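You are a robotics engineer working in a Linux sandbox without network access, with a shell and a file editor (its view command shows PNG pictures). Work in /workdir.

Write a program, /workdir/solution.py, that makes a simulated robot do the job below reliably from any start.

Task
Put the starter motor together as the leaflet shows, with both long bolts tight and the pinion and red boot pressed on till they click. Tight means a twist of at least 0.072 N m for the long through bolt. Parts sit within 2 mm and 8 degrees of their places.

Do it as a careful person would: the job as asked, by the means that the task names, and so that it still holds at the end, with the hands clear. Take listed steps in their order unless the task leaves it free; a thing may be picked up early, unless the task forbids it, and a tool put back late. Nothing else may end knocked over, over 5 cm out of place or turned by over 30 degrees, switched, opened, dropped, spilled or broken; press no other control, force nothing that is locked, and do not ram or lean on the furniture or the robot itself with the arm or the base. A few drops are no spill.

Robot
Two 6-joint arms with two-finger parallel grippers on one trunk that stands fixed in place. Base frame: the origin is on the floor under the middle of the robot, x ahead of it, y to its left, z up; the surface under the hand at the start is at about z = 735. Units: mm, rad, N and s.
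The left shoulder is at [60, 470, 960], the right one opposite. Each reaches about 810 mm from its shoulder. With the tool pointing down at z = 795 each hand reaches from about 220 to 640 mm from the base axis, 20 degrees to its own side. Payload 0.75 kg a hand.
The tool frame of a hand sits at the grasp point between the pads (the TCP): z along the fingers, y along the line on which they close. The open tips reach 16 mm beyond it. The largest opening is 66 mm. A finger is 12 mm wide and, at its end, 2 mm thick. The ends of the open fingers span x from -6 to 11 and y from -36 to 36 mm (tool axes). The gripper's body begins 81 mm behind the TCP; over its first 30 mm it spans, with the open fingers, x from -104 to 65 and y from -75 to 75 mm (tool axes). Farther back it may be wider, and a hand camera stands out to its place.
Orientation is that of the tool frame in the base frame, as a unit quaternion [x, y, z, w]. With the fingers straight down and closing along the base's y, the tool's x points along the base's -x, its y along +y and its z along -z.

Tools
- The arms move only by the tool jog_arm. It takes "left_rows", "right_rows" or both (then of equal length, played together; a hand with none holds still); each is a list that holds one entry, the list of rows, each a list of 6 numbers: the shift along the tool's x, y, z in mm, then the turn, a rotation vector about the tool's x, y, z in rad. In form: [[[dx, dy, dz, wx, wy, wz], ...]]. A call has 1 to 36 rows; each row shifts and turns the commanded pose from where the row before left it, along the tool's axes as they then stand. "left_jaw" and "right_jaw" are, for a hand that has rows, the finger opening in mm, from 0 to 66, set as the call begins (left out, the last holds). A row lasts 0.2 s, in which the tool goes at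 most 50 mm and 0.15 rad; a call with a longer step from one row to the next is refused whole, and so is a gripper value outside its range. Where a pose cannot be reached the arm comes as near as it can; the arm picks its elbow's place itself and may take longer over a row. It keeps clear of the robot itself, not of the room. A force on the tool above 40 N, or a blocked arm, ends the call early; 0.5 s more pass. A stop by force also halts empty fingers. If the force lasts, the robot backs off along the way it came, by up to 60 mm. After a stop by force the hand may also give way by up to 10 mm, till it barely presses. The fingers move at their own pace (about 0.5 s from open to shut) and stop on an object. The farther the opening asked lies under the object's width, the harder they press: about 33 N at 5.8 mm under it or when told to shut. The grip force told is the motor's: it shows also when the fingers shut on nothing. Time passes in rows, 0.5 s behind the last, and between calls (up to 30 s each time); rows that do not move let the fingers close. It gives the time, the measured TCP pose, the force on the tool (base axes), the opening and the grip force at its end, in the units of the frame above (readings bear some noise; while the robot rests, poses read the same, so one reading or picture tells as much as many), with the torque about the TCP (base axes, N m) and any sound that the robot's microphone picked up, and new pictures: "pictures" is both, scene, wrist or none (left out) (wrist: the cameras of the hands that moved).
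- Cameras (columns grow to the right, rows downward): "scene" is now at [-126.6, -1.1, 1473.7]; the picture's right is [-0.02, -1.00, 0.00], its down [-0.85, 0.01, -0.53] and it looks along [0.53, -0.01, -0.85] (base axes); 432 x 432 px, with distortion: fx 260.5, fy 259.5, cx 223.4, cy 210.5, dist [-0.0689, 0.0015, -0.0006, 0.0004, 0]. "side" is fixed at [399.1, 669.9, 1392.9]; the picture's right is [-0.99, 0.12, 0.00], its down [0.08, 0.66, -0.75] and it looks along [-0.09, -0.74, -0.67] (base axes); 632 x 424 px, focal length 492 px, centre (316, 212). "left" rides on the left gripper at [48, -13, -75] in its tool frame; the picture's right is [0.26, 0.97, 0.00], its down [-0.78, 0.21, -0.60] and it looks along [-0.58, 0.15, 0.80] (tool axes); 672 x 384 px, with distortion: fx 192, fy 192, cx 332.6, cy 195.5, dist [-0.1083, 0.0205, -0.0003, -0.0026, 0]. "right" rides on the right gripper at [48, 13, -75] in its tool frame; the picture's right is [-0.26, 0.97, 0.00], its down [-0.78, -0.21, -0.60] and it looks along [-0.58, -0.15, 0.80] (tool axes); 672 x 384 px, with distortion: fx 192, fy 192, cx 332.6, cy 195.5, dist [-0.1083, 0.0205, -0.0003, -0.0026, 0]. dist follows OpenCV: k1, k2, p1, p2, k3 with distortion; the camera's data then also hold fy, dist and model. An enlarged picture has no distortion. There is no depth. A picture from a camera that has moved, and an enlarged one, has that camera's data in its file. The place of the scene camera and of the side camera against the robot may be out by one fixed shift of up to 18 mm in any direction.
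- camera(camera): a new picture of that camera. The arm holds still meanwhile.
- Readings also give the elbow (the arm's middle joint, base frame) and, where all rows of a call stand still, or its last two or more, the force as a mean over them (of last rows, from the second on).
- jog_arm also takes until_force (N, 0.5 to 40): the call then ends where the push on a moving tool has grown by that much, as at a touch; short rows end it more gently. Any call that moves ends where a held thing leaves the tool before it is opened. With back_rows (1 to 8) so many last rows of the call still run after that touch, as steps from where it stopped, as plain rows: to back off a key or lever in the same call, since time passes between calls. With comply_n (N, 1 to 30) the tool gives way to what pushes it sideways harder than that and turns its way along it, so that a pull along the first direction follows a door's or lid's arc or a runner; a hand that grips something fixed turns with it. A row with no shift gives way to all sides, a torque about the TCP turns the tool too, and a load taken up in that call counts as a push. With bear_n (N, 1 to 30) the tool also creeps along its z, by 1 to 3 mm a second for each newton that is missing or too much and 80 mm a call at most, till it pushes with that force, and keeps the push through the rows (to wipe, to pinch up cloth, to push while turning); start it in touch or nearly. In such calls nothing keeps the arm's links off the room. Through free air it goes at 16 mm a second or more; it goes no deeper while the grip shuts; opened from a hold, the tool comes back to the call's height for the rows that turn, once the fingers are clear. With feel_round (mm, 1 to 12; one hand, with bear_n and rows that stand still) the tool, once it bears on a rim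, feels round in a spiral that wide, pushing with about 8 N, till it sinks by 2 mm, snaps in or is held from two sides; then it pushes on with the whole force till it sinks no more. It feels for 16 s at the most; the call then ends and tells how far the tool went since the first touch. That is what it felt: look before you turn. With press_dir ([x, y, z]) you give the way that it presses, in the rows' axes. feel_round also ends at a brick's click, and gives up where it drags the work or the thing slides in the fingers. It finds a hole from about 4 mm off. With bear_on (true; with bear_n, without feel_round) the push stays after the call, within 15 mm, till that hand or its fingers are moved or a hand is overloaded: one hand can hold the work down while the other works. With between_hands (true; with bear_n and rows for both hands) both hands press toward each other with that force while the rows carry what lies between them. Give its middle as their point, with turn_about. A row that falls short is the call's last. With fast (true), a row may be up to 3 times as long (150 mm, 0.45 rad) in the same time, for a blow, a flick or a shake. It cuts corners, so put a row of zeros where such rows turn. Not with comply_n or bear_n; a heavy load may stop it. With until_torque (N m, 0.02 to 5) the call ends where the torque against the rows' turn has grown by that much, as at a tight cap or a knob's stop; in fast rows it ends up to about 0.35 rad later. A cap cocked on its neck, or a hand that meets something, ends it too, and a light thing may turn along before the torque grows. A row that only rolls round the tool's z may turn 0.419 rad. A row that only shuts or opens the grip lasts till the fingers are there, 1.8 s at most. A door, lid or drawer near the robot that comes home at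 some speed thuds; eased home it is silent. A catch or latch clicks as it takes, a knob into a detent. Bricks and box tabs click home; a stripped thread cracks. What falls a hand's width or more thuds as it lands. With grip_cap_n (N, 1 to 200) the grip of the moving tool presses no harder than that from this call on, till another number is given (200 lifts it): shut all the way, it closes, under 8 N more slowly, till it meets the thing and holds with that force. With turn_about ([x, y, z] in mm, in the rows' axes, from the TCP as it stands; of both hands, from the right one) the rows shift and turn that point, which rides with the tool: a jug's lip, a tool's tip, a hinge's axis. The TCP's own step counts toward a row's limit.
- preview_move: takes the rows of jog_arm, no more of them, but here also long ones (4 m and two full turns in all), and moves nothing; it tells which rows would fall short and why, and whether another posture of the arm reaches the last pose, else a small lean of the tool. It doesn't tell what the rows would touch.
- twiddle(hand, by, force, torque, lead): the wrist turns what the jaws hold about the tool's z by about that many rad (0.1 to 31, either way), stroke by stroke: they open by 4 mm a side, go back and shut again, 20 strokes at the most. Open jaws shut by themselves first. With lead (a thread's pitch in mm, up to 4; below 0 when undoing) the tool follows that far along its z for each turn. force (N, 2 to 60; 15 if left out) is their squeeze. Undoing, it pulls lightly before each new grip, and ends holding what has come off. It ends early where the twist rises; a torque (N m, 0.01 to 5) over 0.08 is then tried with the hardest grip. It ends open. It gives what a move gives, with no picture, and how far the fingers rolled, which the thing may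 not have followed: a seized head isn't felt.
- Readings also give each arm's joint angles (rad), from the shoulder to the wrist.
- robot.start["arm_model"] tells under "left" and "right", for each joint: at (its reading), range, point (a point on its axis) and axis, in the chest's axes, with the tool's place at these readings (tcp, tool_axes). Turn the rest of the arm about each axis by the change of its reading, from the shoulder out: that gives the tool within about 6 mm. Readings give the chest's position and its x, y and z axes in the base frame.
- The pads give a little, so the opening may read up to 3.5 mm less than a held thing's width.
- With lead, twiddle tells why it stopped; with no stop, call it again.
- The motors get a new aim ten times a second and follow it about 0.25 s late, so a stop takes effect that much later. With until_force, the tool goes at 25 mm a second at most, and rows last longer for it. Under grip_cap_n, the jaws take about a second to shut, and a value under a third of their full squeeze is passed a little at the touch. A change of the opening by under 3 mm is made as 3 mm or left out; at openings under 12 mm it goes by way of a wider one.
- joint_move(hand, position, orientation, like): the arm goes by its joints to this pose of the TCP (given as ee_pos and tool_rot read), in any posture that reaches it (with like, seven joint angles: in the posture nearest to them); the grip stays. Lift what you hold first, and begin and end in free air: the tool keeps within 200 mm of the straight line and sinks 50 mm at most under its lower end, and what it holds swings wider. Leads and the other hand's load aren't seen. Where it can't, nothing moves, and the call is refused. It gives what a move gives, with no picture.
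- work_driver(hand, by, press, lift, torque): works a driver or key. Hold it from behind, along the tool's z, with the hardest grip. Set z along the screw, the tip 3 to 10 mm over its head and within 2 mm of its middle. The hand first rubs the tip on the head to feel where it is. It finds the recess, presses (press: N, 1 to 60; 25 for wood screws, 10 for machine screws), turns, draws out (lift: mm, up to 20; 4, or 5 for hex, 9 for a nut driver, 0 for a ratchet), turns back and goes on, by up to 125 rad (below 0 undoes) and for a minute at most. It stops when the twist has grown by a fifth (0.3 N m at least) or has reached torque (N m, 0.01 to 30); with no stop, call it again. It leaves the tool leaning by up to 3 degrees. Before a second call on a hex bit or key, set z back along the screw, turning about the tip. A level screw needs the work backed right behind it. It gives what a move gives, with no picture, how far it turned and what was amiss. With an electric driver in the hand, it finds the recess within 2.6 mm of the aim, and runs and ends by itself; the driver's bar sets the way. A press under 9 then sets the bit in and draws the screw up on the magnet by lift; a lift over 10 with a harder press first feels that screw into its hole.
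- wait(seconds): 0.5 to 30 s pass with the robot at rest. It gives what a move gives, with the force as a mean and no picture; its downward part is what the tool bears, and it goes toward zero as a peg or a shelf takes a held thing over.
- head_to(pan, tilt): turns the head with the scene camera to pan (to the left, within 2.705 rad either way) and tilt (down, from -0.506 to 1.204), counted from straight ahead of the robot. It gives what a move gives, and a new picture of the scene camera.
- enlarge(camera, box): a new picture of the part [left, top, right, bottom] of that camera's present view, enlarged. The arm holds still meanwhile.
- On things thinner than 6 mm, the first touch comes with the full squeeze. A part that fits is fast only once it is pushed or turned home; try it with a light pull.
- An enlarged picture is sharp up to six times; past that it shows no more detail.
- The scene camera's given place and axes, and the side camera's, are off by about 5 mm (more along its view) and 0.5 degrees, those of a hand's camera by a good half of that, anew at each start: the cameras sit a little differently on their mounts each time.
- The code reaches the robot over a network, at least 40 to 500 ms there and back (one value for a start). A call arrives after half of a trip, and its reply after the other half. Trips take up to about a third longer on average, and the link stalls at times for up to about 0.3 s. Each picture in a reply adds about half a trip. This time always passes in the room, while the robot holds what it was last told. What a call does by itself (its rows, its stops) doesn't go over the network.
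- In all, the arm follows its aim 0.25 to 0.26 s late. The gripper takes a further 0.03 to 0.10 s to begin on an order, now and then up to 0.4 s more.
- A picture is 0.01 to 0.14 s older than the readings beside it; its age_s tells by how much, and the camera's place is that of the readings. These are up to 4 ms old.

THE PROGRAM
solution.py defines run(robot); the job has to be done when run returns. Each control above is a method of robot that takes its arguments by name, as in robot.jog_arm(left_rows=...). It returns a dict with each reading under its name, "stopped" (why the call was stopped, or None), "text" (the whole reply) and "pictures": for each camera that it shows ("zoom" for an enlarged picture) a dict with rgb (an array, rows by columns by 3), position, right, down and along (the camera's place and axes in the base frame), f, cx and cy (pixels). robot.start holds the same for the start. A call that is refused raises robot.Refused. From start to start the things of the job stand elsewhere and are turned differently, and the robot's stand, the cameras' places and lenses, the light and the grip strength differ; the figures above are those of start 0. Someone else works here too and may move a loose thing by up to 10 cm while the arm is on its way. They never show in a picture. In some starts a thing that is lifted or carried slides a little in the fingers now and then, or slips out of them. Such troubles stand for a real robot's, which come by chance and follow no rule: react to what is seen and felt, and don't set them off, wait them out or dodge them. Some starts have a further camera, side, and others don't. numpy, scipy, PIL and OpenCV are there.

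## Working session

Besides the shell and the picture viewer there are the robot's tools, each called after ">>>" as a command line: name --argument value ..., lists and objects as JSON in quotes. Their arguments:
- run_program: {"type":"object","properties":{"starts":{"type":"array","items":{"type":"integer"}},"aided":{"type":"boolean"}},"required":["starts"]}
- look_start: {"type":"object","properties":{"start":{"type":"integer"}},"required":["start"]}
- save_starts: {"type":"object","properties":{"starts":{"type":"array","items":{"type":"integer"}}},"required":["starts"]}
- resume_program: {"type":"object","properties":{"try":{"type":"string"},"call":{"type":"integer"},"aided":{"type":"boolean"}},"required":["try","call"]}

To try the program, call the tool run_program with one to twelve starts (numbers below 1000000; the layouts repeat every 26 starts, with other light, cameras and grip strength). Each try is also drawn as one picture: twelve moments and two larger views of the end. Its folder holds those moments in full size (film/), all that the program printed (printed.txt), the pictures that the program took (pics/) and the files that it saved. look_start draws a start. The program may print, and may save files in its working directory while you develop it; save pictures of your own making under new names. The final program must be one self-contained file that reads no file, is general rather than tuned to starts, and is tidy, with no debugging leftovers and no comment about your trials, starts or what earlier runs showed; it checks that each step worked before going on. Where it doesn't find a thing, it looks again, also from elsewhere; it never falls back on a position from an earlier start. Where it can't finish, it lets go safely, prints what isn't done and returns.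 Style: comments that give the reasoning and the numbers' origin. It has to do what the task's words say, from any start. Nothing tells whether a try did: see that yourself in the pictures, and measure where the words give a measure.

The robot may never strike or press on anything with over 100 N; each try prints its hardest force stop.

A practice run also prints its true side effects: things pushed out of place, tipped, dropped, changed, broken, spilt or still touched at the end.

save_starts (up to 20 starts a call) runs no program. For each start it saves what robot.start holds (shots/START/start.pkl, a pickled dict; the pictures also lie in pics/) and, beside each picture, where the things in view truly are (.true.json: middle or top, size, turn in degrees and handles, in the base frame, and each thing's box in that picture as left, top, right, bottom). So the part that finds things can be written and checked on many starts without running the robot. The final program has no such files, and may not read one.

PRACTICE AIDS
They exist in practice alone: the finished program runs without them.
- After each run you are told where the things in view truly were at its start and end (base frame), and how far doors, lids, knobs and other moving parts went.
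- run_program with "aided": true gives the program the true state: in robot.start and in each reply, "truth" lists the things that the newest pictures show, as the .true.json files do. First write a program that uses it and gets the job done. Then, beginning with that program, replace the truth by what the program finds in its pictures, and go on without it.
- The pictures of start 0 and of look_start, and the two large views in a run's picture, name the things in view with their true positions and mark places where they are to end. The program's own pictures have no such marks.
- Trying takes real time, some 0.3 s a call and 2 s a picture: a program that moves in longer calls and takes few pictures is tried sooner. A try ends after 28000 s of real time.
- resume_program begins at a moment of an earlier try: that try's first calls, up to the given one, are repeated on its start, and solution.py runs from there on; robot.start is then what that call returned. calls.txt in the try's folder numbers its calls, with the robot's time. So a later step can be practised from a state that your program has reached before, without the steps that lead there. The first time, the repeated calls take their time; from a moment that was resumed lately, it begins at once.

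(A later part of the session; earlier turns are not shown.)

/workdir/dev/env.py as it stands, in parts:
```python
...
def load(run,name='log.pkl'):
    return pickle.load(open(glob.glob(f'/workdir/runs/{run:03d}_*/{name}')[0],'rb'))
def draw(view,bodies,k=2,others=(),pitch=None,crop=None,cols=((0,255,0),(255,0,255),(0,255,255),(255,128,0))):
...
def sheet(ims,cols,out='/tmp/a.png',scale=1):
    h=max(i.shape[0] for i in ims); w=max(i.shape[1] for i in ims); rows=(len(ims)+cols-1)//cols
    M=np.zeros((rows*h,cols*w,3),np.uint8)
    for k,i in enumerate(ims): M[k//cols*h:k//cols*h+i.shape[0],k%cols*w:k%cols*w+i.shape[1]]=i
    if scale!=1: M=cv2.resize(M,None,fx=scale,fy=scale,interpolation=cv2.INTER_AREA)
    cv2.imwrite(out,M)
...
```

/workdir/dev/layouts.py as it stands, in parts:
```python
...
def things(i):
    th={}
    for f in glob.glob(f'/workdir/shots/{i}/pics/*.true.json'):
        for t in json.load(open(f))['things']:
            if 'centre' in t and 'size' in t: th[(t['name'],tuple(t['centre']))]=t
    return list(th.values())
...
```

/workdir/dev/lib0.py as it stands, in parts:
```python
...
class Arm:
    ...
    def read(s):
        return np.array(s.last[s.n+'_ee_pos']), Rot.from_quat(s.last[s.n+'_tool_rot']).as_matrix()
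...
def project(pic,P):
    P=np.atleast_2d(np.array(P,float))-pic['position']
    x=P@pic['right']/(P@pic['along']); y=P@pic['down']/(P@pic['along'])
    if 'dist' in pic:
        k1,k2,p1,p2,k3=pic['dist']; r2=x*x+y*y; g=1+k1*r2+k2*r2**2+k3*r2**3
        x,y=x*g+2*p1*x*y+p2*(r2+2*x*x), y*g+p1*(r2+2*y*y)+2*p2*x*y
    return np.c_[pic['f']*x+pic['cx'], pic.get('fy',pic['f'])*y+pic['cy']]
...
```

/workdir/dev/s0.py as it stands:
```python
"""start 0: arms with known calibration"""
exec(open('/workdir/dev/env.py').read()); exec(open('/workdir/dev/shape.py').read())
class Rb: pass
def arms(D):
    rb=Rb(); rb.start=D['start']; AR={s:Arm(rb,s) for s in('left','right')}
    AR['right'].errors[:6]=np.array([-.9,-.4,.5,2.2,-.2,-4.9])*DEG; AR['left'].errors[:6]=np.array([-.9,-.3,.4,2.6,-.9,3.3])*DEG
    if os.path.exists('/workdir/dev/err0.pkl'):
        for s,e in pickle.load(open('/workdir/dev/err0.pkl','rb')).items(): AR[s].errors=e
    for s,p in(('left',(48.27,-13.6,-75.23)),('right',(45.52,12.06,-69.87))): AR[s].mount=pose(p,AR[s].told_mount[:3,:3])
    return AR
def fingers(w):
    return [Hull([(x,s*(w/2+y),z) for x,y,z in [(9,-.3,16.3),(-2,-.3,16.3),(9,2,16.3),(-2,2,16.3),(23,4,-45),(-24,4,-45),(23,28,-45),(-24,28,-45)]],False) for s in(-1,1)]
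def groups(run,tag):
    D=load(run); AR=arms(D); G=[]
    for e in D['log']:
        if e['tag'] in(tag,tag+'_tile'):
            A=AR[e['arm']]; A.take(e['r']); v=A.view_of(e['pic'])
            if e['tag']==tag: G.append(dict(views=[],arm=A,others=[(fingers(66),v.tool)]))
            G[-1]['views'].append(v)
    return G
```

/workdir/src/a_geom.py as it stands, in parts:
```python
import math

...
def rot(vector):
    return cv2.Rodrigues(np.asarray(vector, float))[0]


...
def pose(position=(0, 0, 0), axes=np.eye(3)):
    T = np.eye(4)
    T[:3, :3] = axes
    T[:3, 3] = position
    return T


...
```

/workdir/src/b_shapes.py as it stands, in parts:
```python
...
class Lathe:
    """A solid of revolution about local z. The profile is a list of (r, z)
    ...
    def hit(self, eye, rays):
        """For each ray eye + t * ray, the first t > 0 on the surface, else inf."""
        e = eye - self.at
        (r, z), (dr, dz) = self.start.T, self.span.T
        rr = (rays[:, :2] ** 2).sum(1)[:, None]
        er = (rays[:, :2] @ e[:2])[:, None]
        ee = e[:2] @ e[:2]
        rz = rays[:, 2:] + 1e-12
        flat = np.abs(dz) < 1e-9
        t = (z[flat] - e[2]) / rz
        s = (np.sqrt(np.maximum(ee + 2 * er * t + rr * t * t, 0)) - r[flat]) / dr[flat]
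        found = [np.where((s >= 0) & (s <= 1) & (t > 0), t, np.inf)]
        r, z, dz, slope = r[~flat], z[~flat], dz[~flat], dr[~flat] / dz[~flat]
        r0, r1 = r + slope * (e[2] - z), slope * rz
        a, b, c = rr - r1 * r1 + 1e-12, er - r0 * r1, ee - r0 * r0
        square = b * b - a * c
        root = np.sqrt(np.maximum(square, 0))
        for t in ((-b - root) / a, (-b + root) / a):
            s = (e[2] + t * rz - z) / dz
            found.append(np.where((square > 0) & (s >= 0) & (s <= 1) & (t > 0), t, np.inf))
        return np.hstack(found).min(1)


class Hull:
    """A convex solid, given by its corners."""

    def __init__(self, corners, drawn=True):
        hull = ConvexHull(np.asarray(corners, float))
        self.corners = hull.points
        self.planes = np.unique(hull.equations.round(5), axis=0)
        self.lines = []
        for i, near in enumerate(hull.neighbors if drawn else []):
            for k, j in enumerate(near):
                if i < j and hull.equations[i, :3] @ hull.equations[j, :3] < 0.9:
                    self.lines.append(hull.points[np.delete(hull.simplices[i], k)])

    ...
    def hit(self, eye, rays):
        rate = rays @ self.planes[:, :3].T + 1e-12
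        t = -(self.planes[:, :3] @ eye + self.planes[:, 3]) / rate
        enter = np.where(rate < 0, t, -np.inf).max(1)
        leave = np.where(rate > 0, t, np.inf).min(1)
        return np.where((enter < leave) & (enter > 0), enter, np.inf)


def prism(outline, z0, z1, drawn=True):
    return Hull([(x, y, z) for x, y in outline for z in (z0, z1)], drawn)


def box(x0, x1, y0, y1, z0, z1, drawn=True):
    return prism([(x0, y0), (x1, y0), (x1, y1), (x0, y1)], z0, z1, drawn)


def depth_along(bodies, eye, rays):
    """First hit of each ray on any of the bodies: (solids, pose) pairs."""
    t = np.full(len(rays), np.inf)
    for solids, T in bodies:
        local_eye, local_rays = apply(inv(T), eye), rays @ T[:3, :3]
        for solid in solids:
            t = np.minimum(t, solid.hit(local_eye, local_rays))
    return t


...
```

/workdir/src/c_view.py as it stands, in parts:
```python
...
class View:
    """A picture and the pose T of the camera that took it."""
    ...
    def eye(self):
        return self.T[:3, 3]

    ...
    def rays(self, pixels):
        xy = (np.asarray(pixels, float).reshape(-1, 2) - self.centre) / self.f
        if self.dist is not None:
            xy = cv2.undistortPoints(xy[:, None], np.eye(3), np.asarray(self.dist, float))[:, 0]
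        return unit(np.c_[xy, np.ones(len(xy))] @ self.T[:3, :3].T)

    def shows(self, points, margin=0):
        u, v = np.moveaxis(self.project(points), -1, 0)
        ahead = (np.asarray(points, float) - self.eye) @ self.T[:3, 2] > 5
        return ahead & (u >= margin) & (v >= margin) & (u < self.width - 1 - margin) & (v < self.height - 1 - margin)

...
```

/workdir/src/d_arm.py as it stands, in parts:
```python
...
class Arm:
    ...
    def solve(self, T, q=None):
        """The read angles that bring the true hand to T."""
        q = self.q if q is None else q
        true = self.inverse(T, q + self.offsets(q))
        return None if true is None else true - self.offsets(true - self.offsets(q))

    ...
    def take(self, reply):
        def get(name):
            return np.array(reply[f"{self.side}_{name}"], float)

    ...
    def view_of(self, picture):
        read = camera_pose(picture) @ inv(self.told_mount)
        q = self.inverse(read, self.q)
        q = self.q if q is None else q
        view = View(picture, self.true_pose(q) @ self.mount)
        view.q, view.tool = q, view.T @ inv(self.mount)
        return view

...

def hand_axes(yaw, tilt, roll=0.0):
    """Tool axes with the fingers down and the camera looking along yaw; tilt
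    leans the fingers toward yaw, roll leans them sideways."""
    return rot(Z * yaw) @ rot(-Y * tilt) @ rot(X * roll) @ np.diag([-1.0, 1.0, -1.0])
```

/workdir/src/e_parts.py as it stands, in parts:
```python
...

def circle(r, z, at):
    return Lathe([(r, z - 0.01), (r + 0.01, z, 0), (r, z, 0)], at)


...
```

View /tmp/a.png

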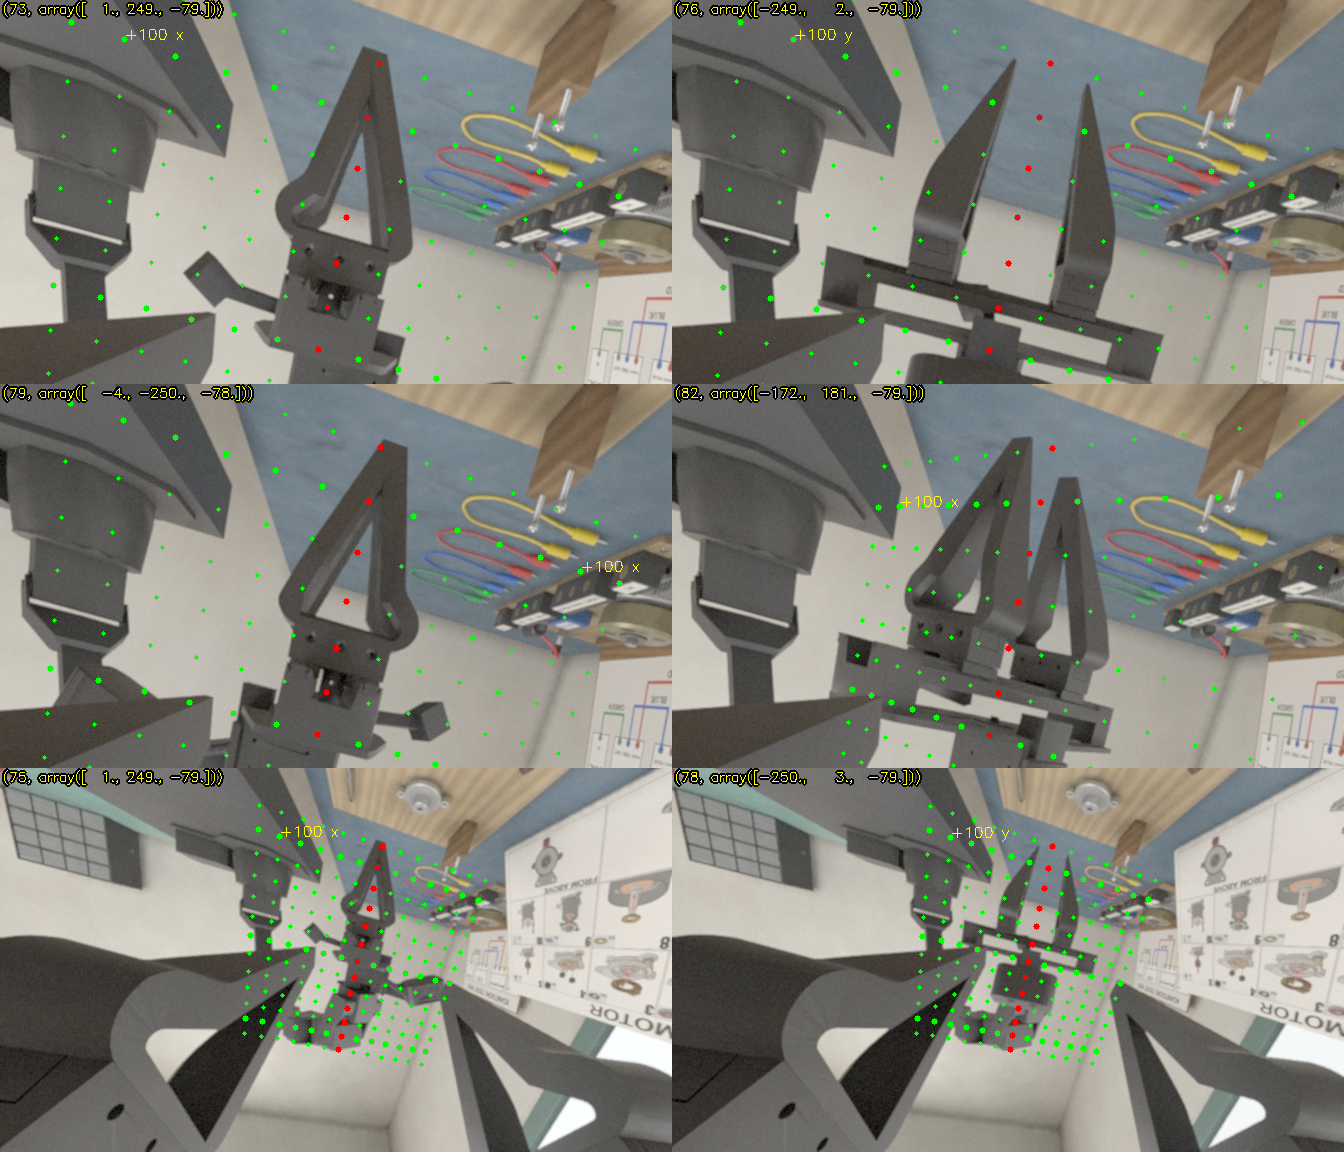

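```bash
cd /workdir; cat > dev/plat.py <<'E'
exec(open('/workdir/dev/s0.py').read())
D=load(12); AR=arms(D); ims=[]
S=D['start']['pictures']
def grid(v,im,k,zs=(735,760),xs=(200,250)):
    for z,c in zip(zs,((0,255,0),(255,0,255))):
        for x in xs:
            for y in range(-500,501,10):
                p=np.array([x,y,z])
                if v.shows(p): cv2.circle(im,tuple(int(a) for a in (v.project(p)+.5)*k),1,c,-1)
    return im
def br(v,k): return np.clip((cv2.resize(v.rgb[...,::-1],None,fx=k,fy=k,interpolation=cv2.INTER_CUBIC)/255.)**.6*255,0,255).astype(np.uint8)
for n in('side',):
    v=View(S[n]); ims.append(grid(v,br(v,1),1))
A=AR['left']; e=D['log'][75]; A.take(e['r']); v=A.view_of(e['pic']); ims.append(grid(v,br(v,1),1))
e=D['log'][28]; A.take(e['r']); v=A.view_of(e['pic']); ims.append(grid(v,br(v,1),1))
A=AR['right']
for i in(67,69,71):
    e=D['log'][i]; A.take(e['r']); v=A.view_of(e['pic']); ims.append(grid(v,br(v,1),1))
sheet(ims,2)
E
rm -f /tmp/a.png; python3 dev/plat.py; python3 - <<'E'
exec(open('/workdir/dev/layouts.py').read().split("if __name__")[0])
for i in (0,13,9): print([(t['name'],t['centre'],t['size'],t['yaw'],t.get('foot_top_z')) for t in things(i) if t['name'].split()[-1] in('board','armature','screwdriver','housing')])
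E
```

```text
[('starter armature', [515.0, 226.0, 795.0], [35.0, 35.0, 100.0], 148.0, [745.0, 845.0]), ('black magnet housing', [356.0, 310.0, 763.0], [54.0, 54.0, 56.0], -54.0, [735.0, 791.0]), ('starter parts board', [385.0, -30.0, 765.0], [600.0, 290.0, 60.0], -90.0, [735.0, 795.0]), ('green cross screwdriver', [280.0, -180.0, 760.0], [204.0, 34.0, 31.0], -90.0, [745.0, 776.0])]
[('starter armature', [542.0, -3.0, 799.0], [35.0, 35.0, 100.0], -89.0, [749.0, 849.0]), ('black magnet housing', [480.0, 88.0, 773.0], [54.0, 54.0, 56.0], 5.0, [745.0, 801.0]), ('green cross screwdriver', [337.0, -277.0, 760.0], [204.0, 34.0, 31.0], -89.0, [745.0, 776.0]), ('starter parts board', [440.0, -125.0, 765.0], [600.0, 290.0, 60.0], -89.0, [735.0, 795.0])]
[('starter armature', [422.0, 328.0, 785.0], [35.0, 35.0, 100.0], -131.0, [735.0, 835.0]), ('black magnet housing', [543.0, 143.0, 770.0], [54.0, 54.0, 56.0], -80.0, [733.0, 807.0]), ('green cross screwdriver', [280.0, -130.0, 760.0], [204.0, 34.0, 31.0], -90.0, [745.0, 776.0]), ('starter parts board', [385.0, 20.0, 765.0], [600.0, 290.0, 60.0], -90.0, [735.0, 795.0])]
```

View /tmp/a.png

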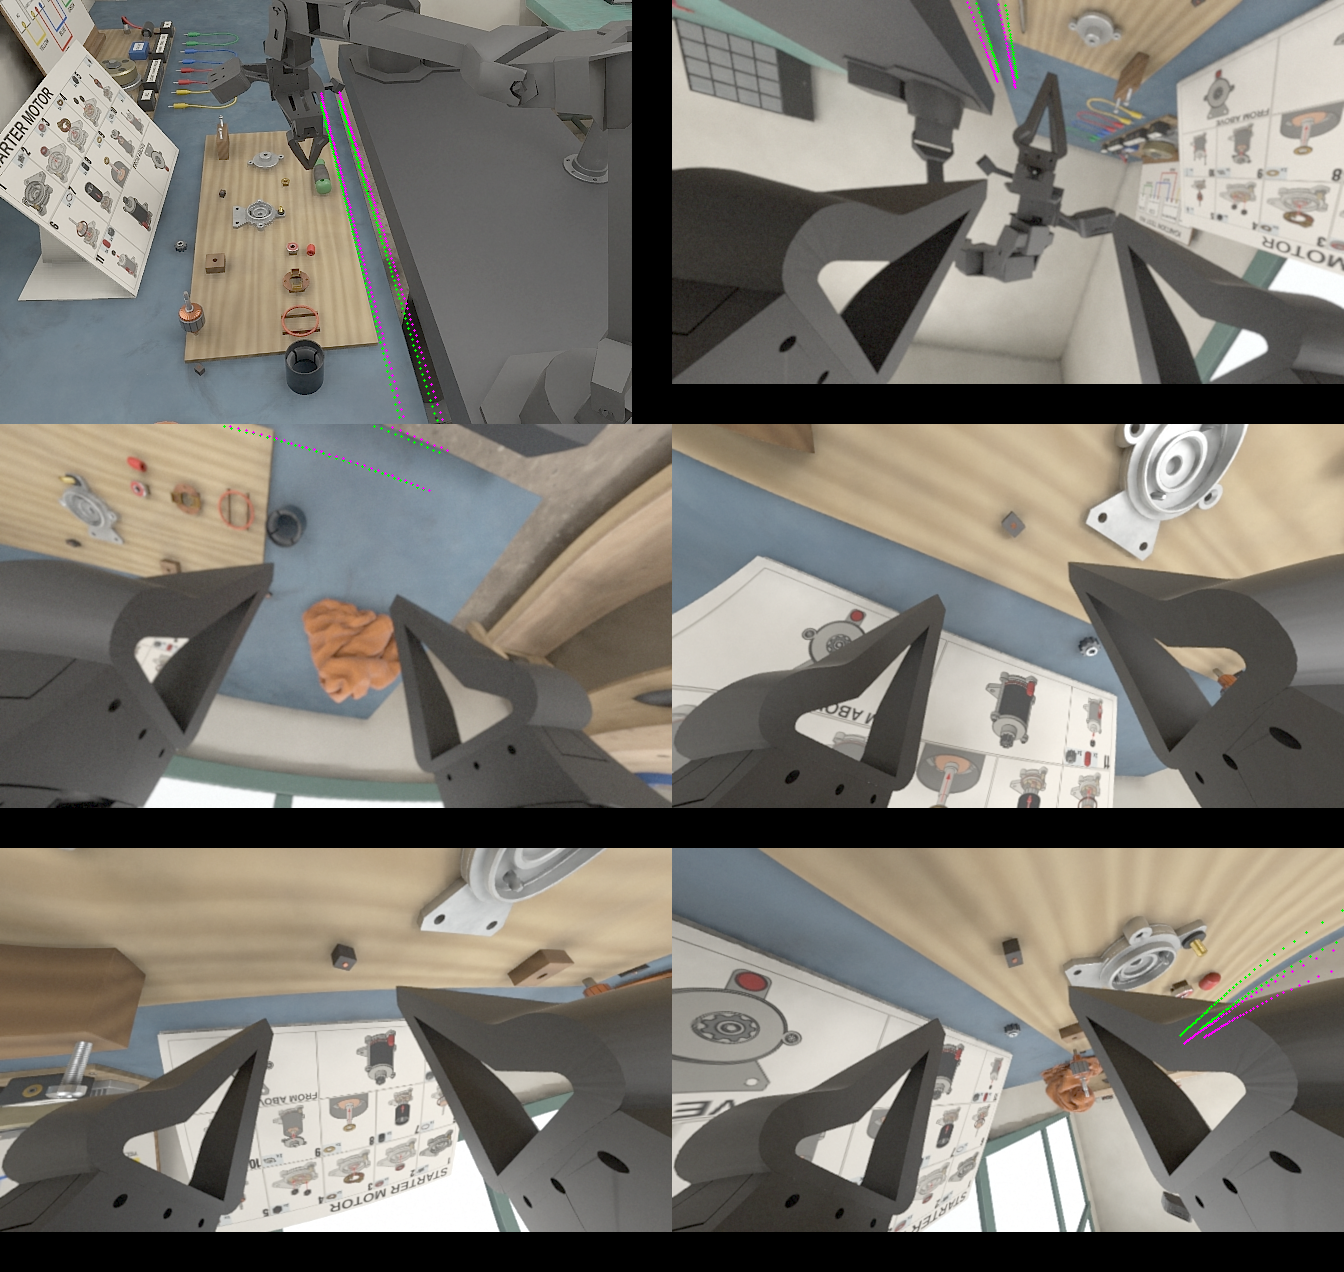

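```bash
cd /workdir; cat > dev/plat2.py <<'E'
exec(open('/workdir/dev/s0.py').read())
D=load(12); AR=arms(D); S=D['start']['pictures']; sd=View(S['side']); sc=View(S['scene'])
def tri(a,pa,b,pb):
    ra,rb=a.rays(pa)[0],b.rays(pb)[0]
    t=np.linalg.solve(np.c_[ra[[0,2]],-rb[[0,2]]],(b.eye-a.eye)[[0,2]]); return a.eye+t[0]*ra
col=sc.rgb[225:250,200:230].mean(1); print(col.round().astype(int).tolist())
print(sd.rgb[400,415:455].mean(1).round())
for r in(236,238,240): print(r,tri(sd,(447,400),sc,(215,r)))
def box2(c,h,z0,z1): return box(c[0]-h[0],c[0]+h[0],c[1]-h[1],c[1]+h[1],z0,z1)
B=[box2((-27,0),(145,300),-10,0),box2((73,-230),(11,43),0,50),box2((75,120),(16,16),0,22)]
for y,l in((100,15),(175,26),(255,33),(-95,13)):
  for s in(-1,1): B.append(box2((-57,y+s*(l-4)*.5),(l,2),0,8))
T=pose([412,-30,745]); ims=[]
for side,i in(('left',28),('right',69),('right',71),('left',48),('left',51)):
    A=AR[side]; e=D['log'][i]; A.take(e['r']); v=A.view_of(e['pic']); ims.append(draw(v,[(B,T)],k=1,pitch=1.5))
D=load(10); AR=arms(D)
for tag in('block','shim','bearing','bolt'):
    e=[e for e in D['log'] if e['tag']==tag][0]; A=AR[e['arm']]; A.take(e['r']); v=A.view_of(e['pic']); ims.append(draw(v,[(B,T)],k=1,pitch=1.))
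sheet(ims,3,scale=.75)
E
rm -f /tmp/a.png; python3 dev/plat2.py
```

```text
[[143, 123, 89], [146, 126, 92], [142, 121, 88], [132, 111, 79], [134, 115, 84], [132, 116, 89], [73, 64, 48], [51, 52, 47], [54, 61, 65], [52, 62, 68], [54, 62, 68], [48, 53, 55], [49, 51, 52], [51, 52, 52], [51, 51, 51], [50, 51, 51], [50, 51, 51], [50, 51, 51], [51, 52, 51], [51, 52, 52], [51, 52, 51], [51, 52, 52], [51, 52, 52], [51, 52, 52], [51, 52, 52]]
[65. 64. 63. 64. 64. 64. 66. 45.  8. 15. 16. 14. 14. 14. 14. 13. 14. 14. 14. 14. 16. 15. 15. 15. 16. 14. 30. 35. 33. 32. 33. 33. 33. 32. 32. 30. 30. 33. 32. 33.]
236 [202.43 389.97 811.14]
238 [199.85 386.3  803.51]
240 [197.24 382.58 795.78]
```

View /tmp/a.png

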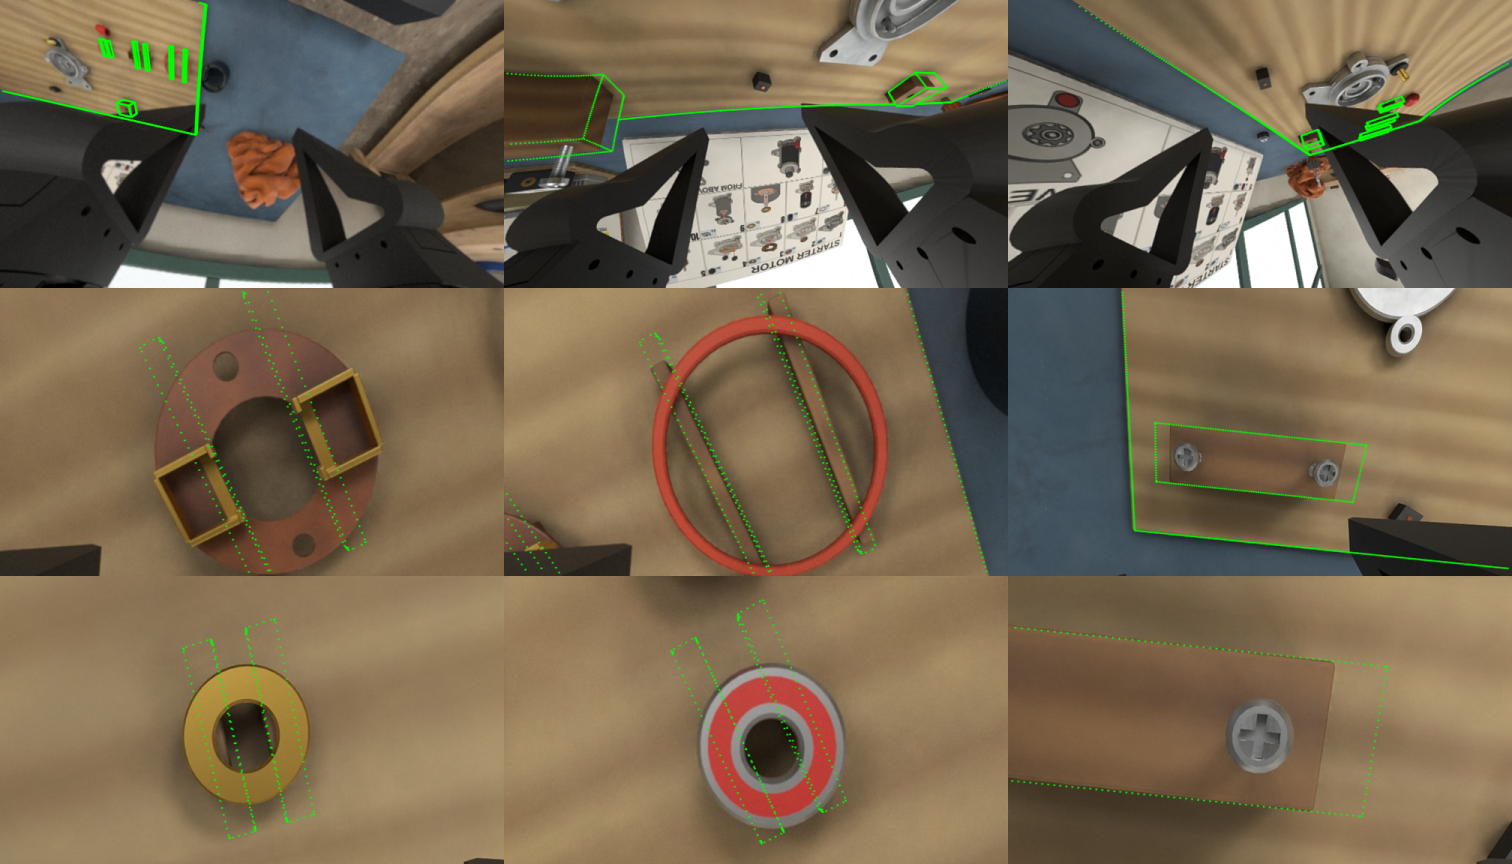

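```bash
cd /workdir; python3 - <<'E'
s=open('src/b_shapes.py').read()
s=s.replace('''        return np.hstack(found).min(1)

''','''        return np.hstack(found).min(1)

    def cloud(self, pitch):
        """Points all over the surface."""
        rings = []
        for start, span in zip(self.start, self.span):
            n = math.ceil(np.linalg.norm(span) / pitch)
            for r, z in start + np.outer(np.arange(n + 1) / max(n, 1), span):
                a = np.linspace(0, 2 * math.pi, math.ceil(2 * math.pi * r / pitch) + 1, endpoint=False)
                rings.append(np.c_[r * np.cos(a), r * np.sin(a), np.full(len(a), z)])
        return np.vstack(rings) + self.at

''')
s=s.replace('''        return np.where((enter < leave) & (enter > 0), enter, np.inf)

''','''        return np.where((enter < leave) & (enter > 0), enter, np.inf)

    def cloud(self, pitch):
        points = []
        for a, b, c in self.corners[self.faces]:
            n = math.ceil(max(np.linalg.norm([a - b, b - c, c - a], axis=1)) / pitch)
            i, j = np.triu_indices(n + 1)
            points.append(a + np.outer(i / n, b - a) + np.outer((n - j) / n, c - a))
        return np.vstack(points)

    def distance(self, points):
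        """How far the points lie outside (a little too small off the corners)."""
        return (points @ self.planes[:, :3].T + self.planes[:, 3]).max(1)

''')
s=s.replace("        self.corners = hull.points\n","        self.corners, self.faces = hull.points, hull.simplices\n")
s=s.replace('''def depth_along(''','''def circle(r, z, at=(0, 0)):
    """A mark or shallow hole: only its outline counts."""
    return Lathe([(r, z - 0.01), (r + 0.01, z, 0), (r, z, 0)], at)


def surface(solids, pitch=2.5):
    points = np.vstack([solid.cloud(pitch) for solid in solids])
    return points[np.unique((points / (0.5 * pitch)).round(), axis=0, return_index=True)[1]]


def depth_along(''')
open('src/b_shapes.py','w').write(s)
E
cat > src/d_hand.py <<'E'


# ---------------------------------------------------------------------------
# The hand's shape in the tool frame, measured on pictures of it
# ---------------------------------------------------------------------------

TIP = 16.0  # the fingertips' z
TIP_MIDDLE = 3.5  # the x of the middle of their 10 mm edge
# Cross sections of a finger: z, x from and to, y from and to (outward from the tip's inner face).
FINGER_SECTIONS = [(TIP, -1.5, 8.5, -0.12, 1.65), (-4, -8.5, 12.43, 1.84, 10.54), (-26, -17, 17.5, 3.9, 20),
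                   (-33, -20, 27, 4.6, 23), (-45, -26, 31, 5.5, 27), (-56, -23, 24, 4, 27), (-78, -21, 21, 3, 26)]
PALM = [box(-25, 23, -77, 77, -110, -77, False),  # the rail that the fingers run on
        box(20, 69, -26, 26, -102, -67, False),  # the camera
        box(-108, -20, -28, 28, -155, -81, False),  # an empty camera mount
        box(-38, 38, -42, 42, -240, -105, False)]  # motors and wrist


@functools.lru_cache(maxsize=64)
def finger_pair(opening):
    solids = []
    for side in (-1, 1):
        for first, last in ((0, 1), (1, 2), (2, 6)):
            corners = [(x, side * (opening / 2 + y), z) for z, x0, x1, y0, y1 in FINGER_SECTIONS[first:last + 1]
                       for x in (x1, x0) for y in (y0, y1)]
            solids.append(Hull(corners, False))
            if first == 0:
                # The edges near the tip that the hand's camera sees.
                solids[-1].lines = [solids[-1].corners[[a, b]] for a, b in ((0, 2), (0, 1), (2, 6), (1, 5), (0, 4))]
    return solids


def fingers(opening):
    return finger_pair(round(opening, 1))


def hand_axes(yaw, tilt, roll=0.0):
    """Tool axes with the fingers down and the camera looking along yaw; tilt
    leans the fingers toward yaw, roll leans them sideways."""
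    return rot(Z * yaw) @ rot(-Y * tilt) @ rot(X * roll) @ np.diag([-1.0, 1.0, -1.0])
E
sed -i 's/^import math$/import functools\nimport math/' src/a_geom.py
git init -q . 2>/dev/null; mv src/d_arm.py src/e_arm.py; mv src/e_parts.py src/f_parts.py
python3 - <<'E'
s=open('/workdir/src/f_parts.py').read()
a=s.index('def circle'); b=s.index('EAR =')
open('/workdir/src/f_parts.py','w').write(s[:a]+s[b:])
s=open('/workdir/src/e_arm.py').read()
open('/workdir/src/e_arm.py','w').write(s[:s.index('\n\ndef hand_axes')])
s=open('/workdir/dev/s0.py').read()
a=s.index('def fingers'); b=s.index('def groups')
open('/workdir/dev/s0.py','w').write(s[:a]+s[b:])
E
cat > dev/hand2.py <<'E'
exec(open('/workdir/dev/s0.py').read())
D=load(12); AR=arms(D); ims=[]
for i in (28,31,34,38,41,44):
    e=D['log'][i]; A=AR[e['arm']]; A.take(e['r']); v=View(e['pic'],A.mount)
    u,w=np.meshgrid(np.arange(672),np.arange(384)); r=v.rays(np.c_[u.ravel(),w.ravel()])
    m=np.isfinite(depth_along([(fingers(A.width),np.eye(4))],v.eye,r)).reshape(384,672).astype(np.uint8)
    im=np.clip((v.rgb[...,::-1]/255.)**.6*255,0,255).astype(np.uint8); im[cv2.morphologyEx(m,cv2.MORPH_GRADIENT,np.ones((2,2)))>0]=(0,255,0)
    ims.append(im[80:330,120:560])
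sheet(ims,3)
E
rm -f /tmp/a.png; python3 dev/hand2.py
```

```text
(no output)
```

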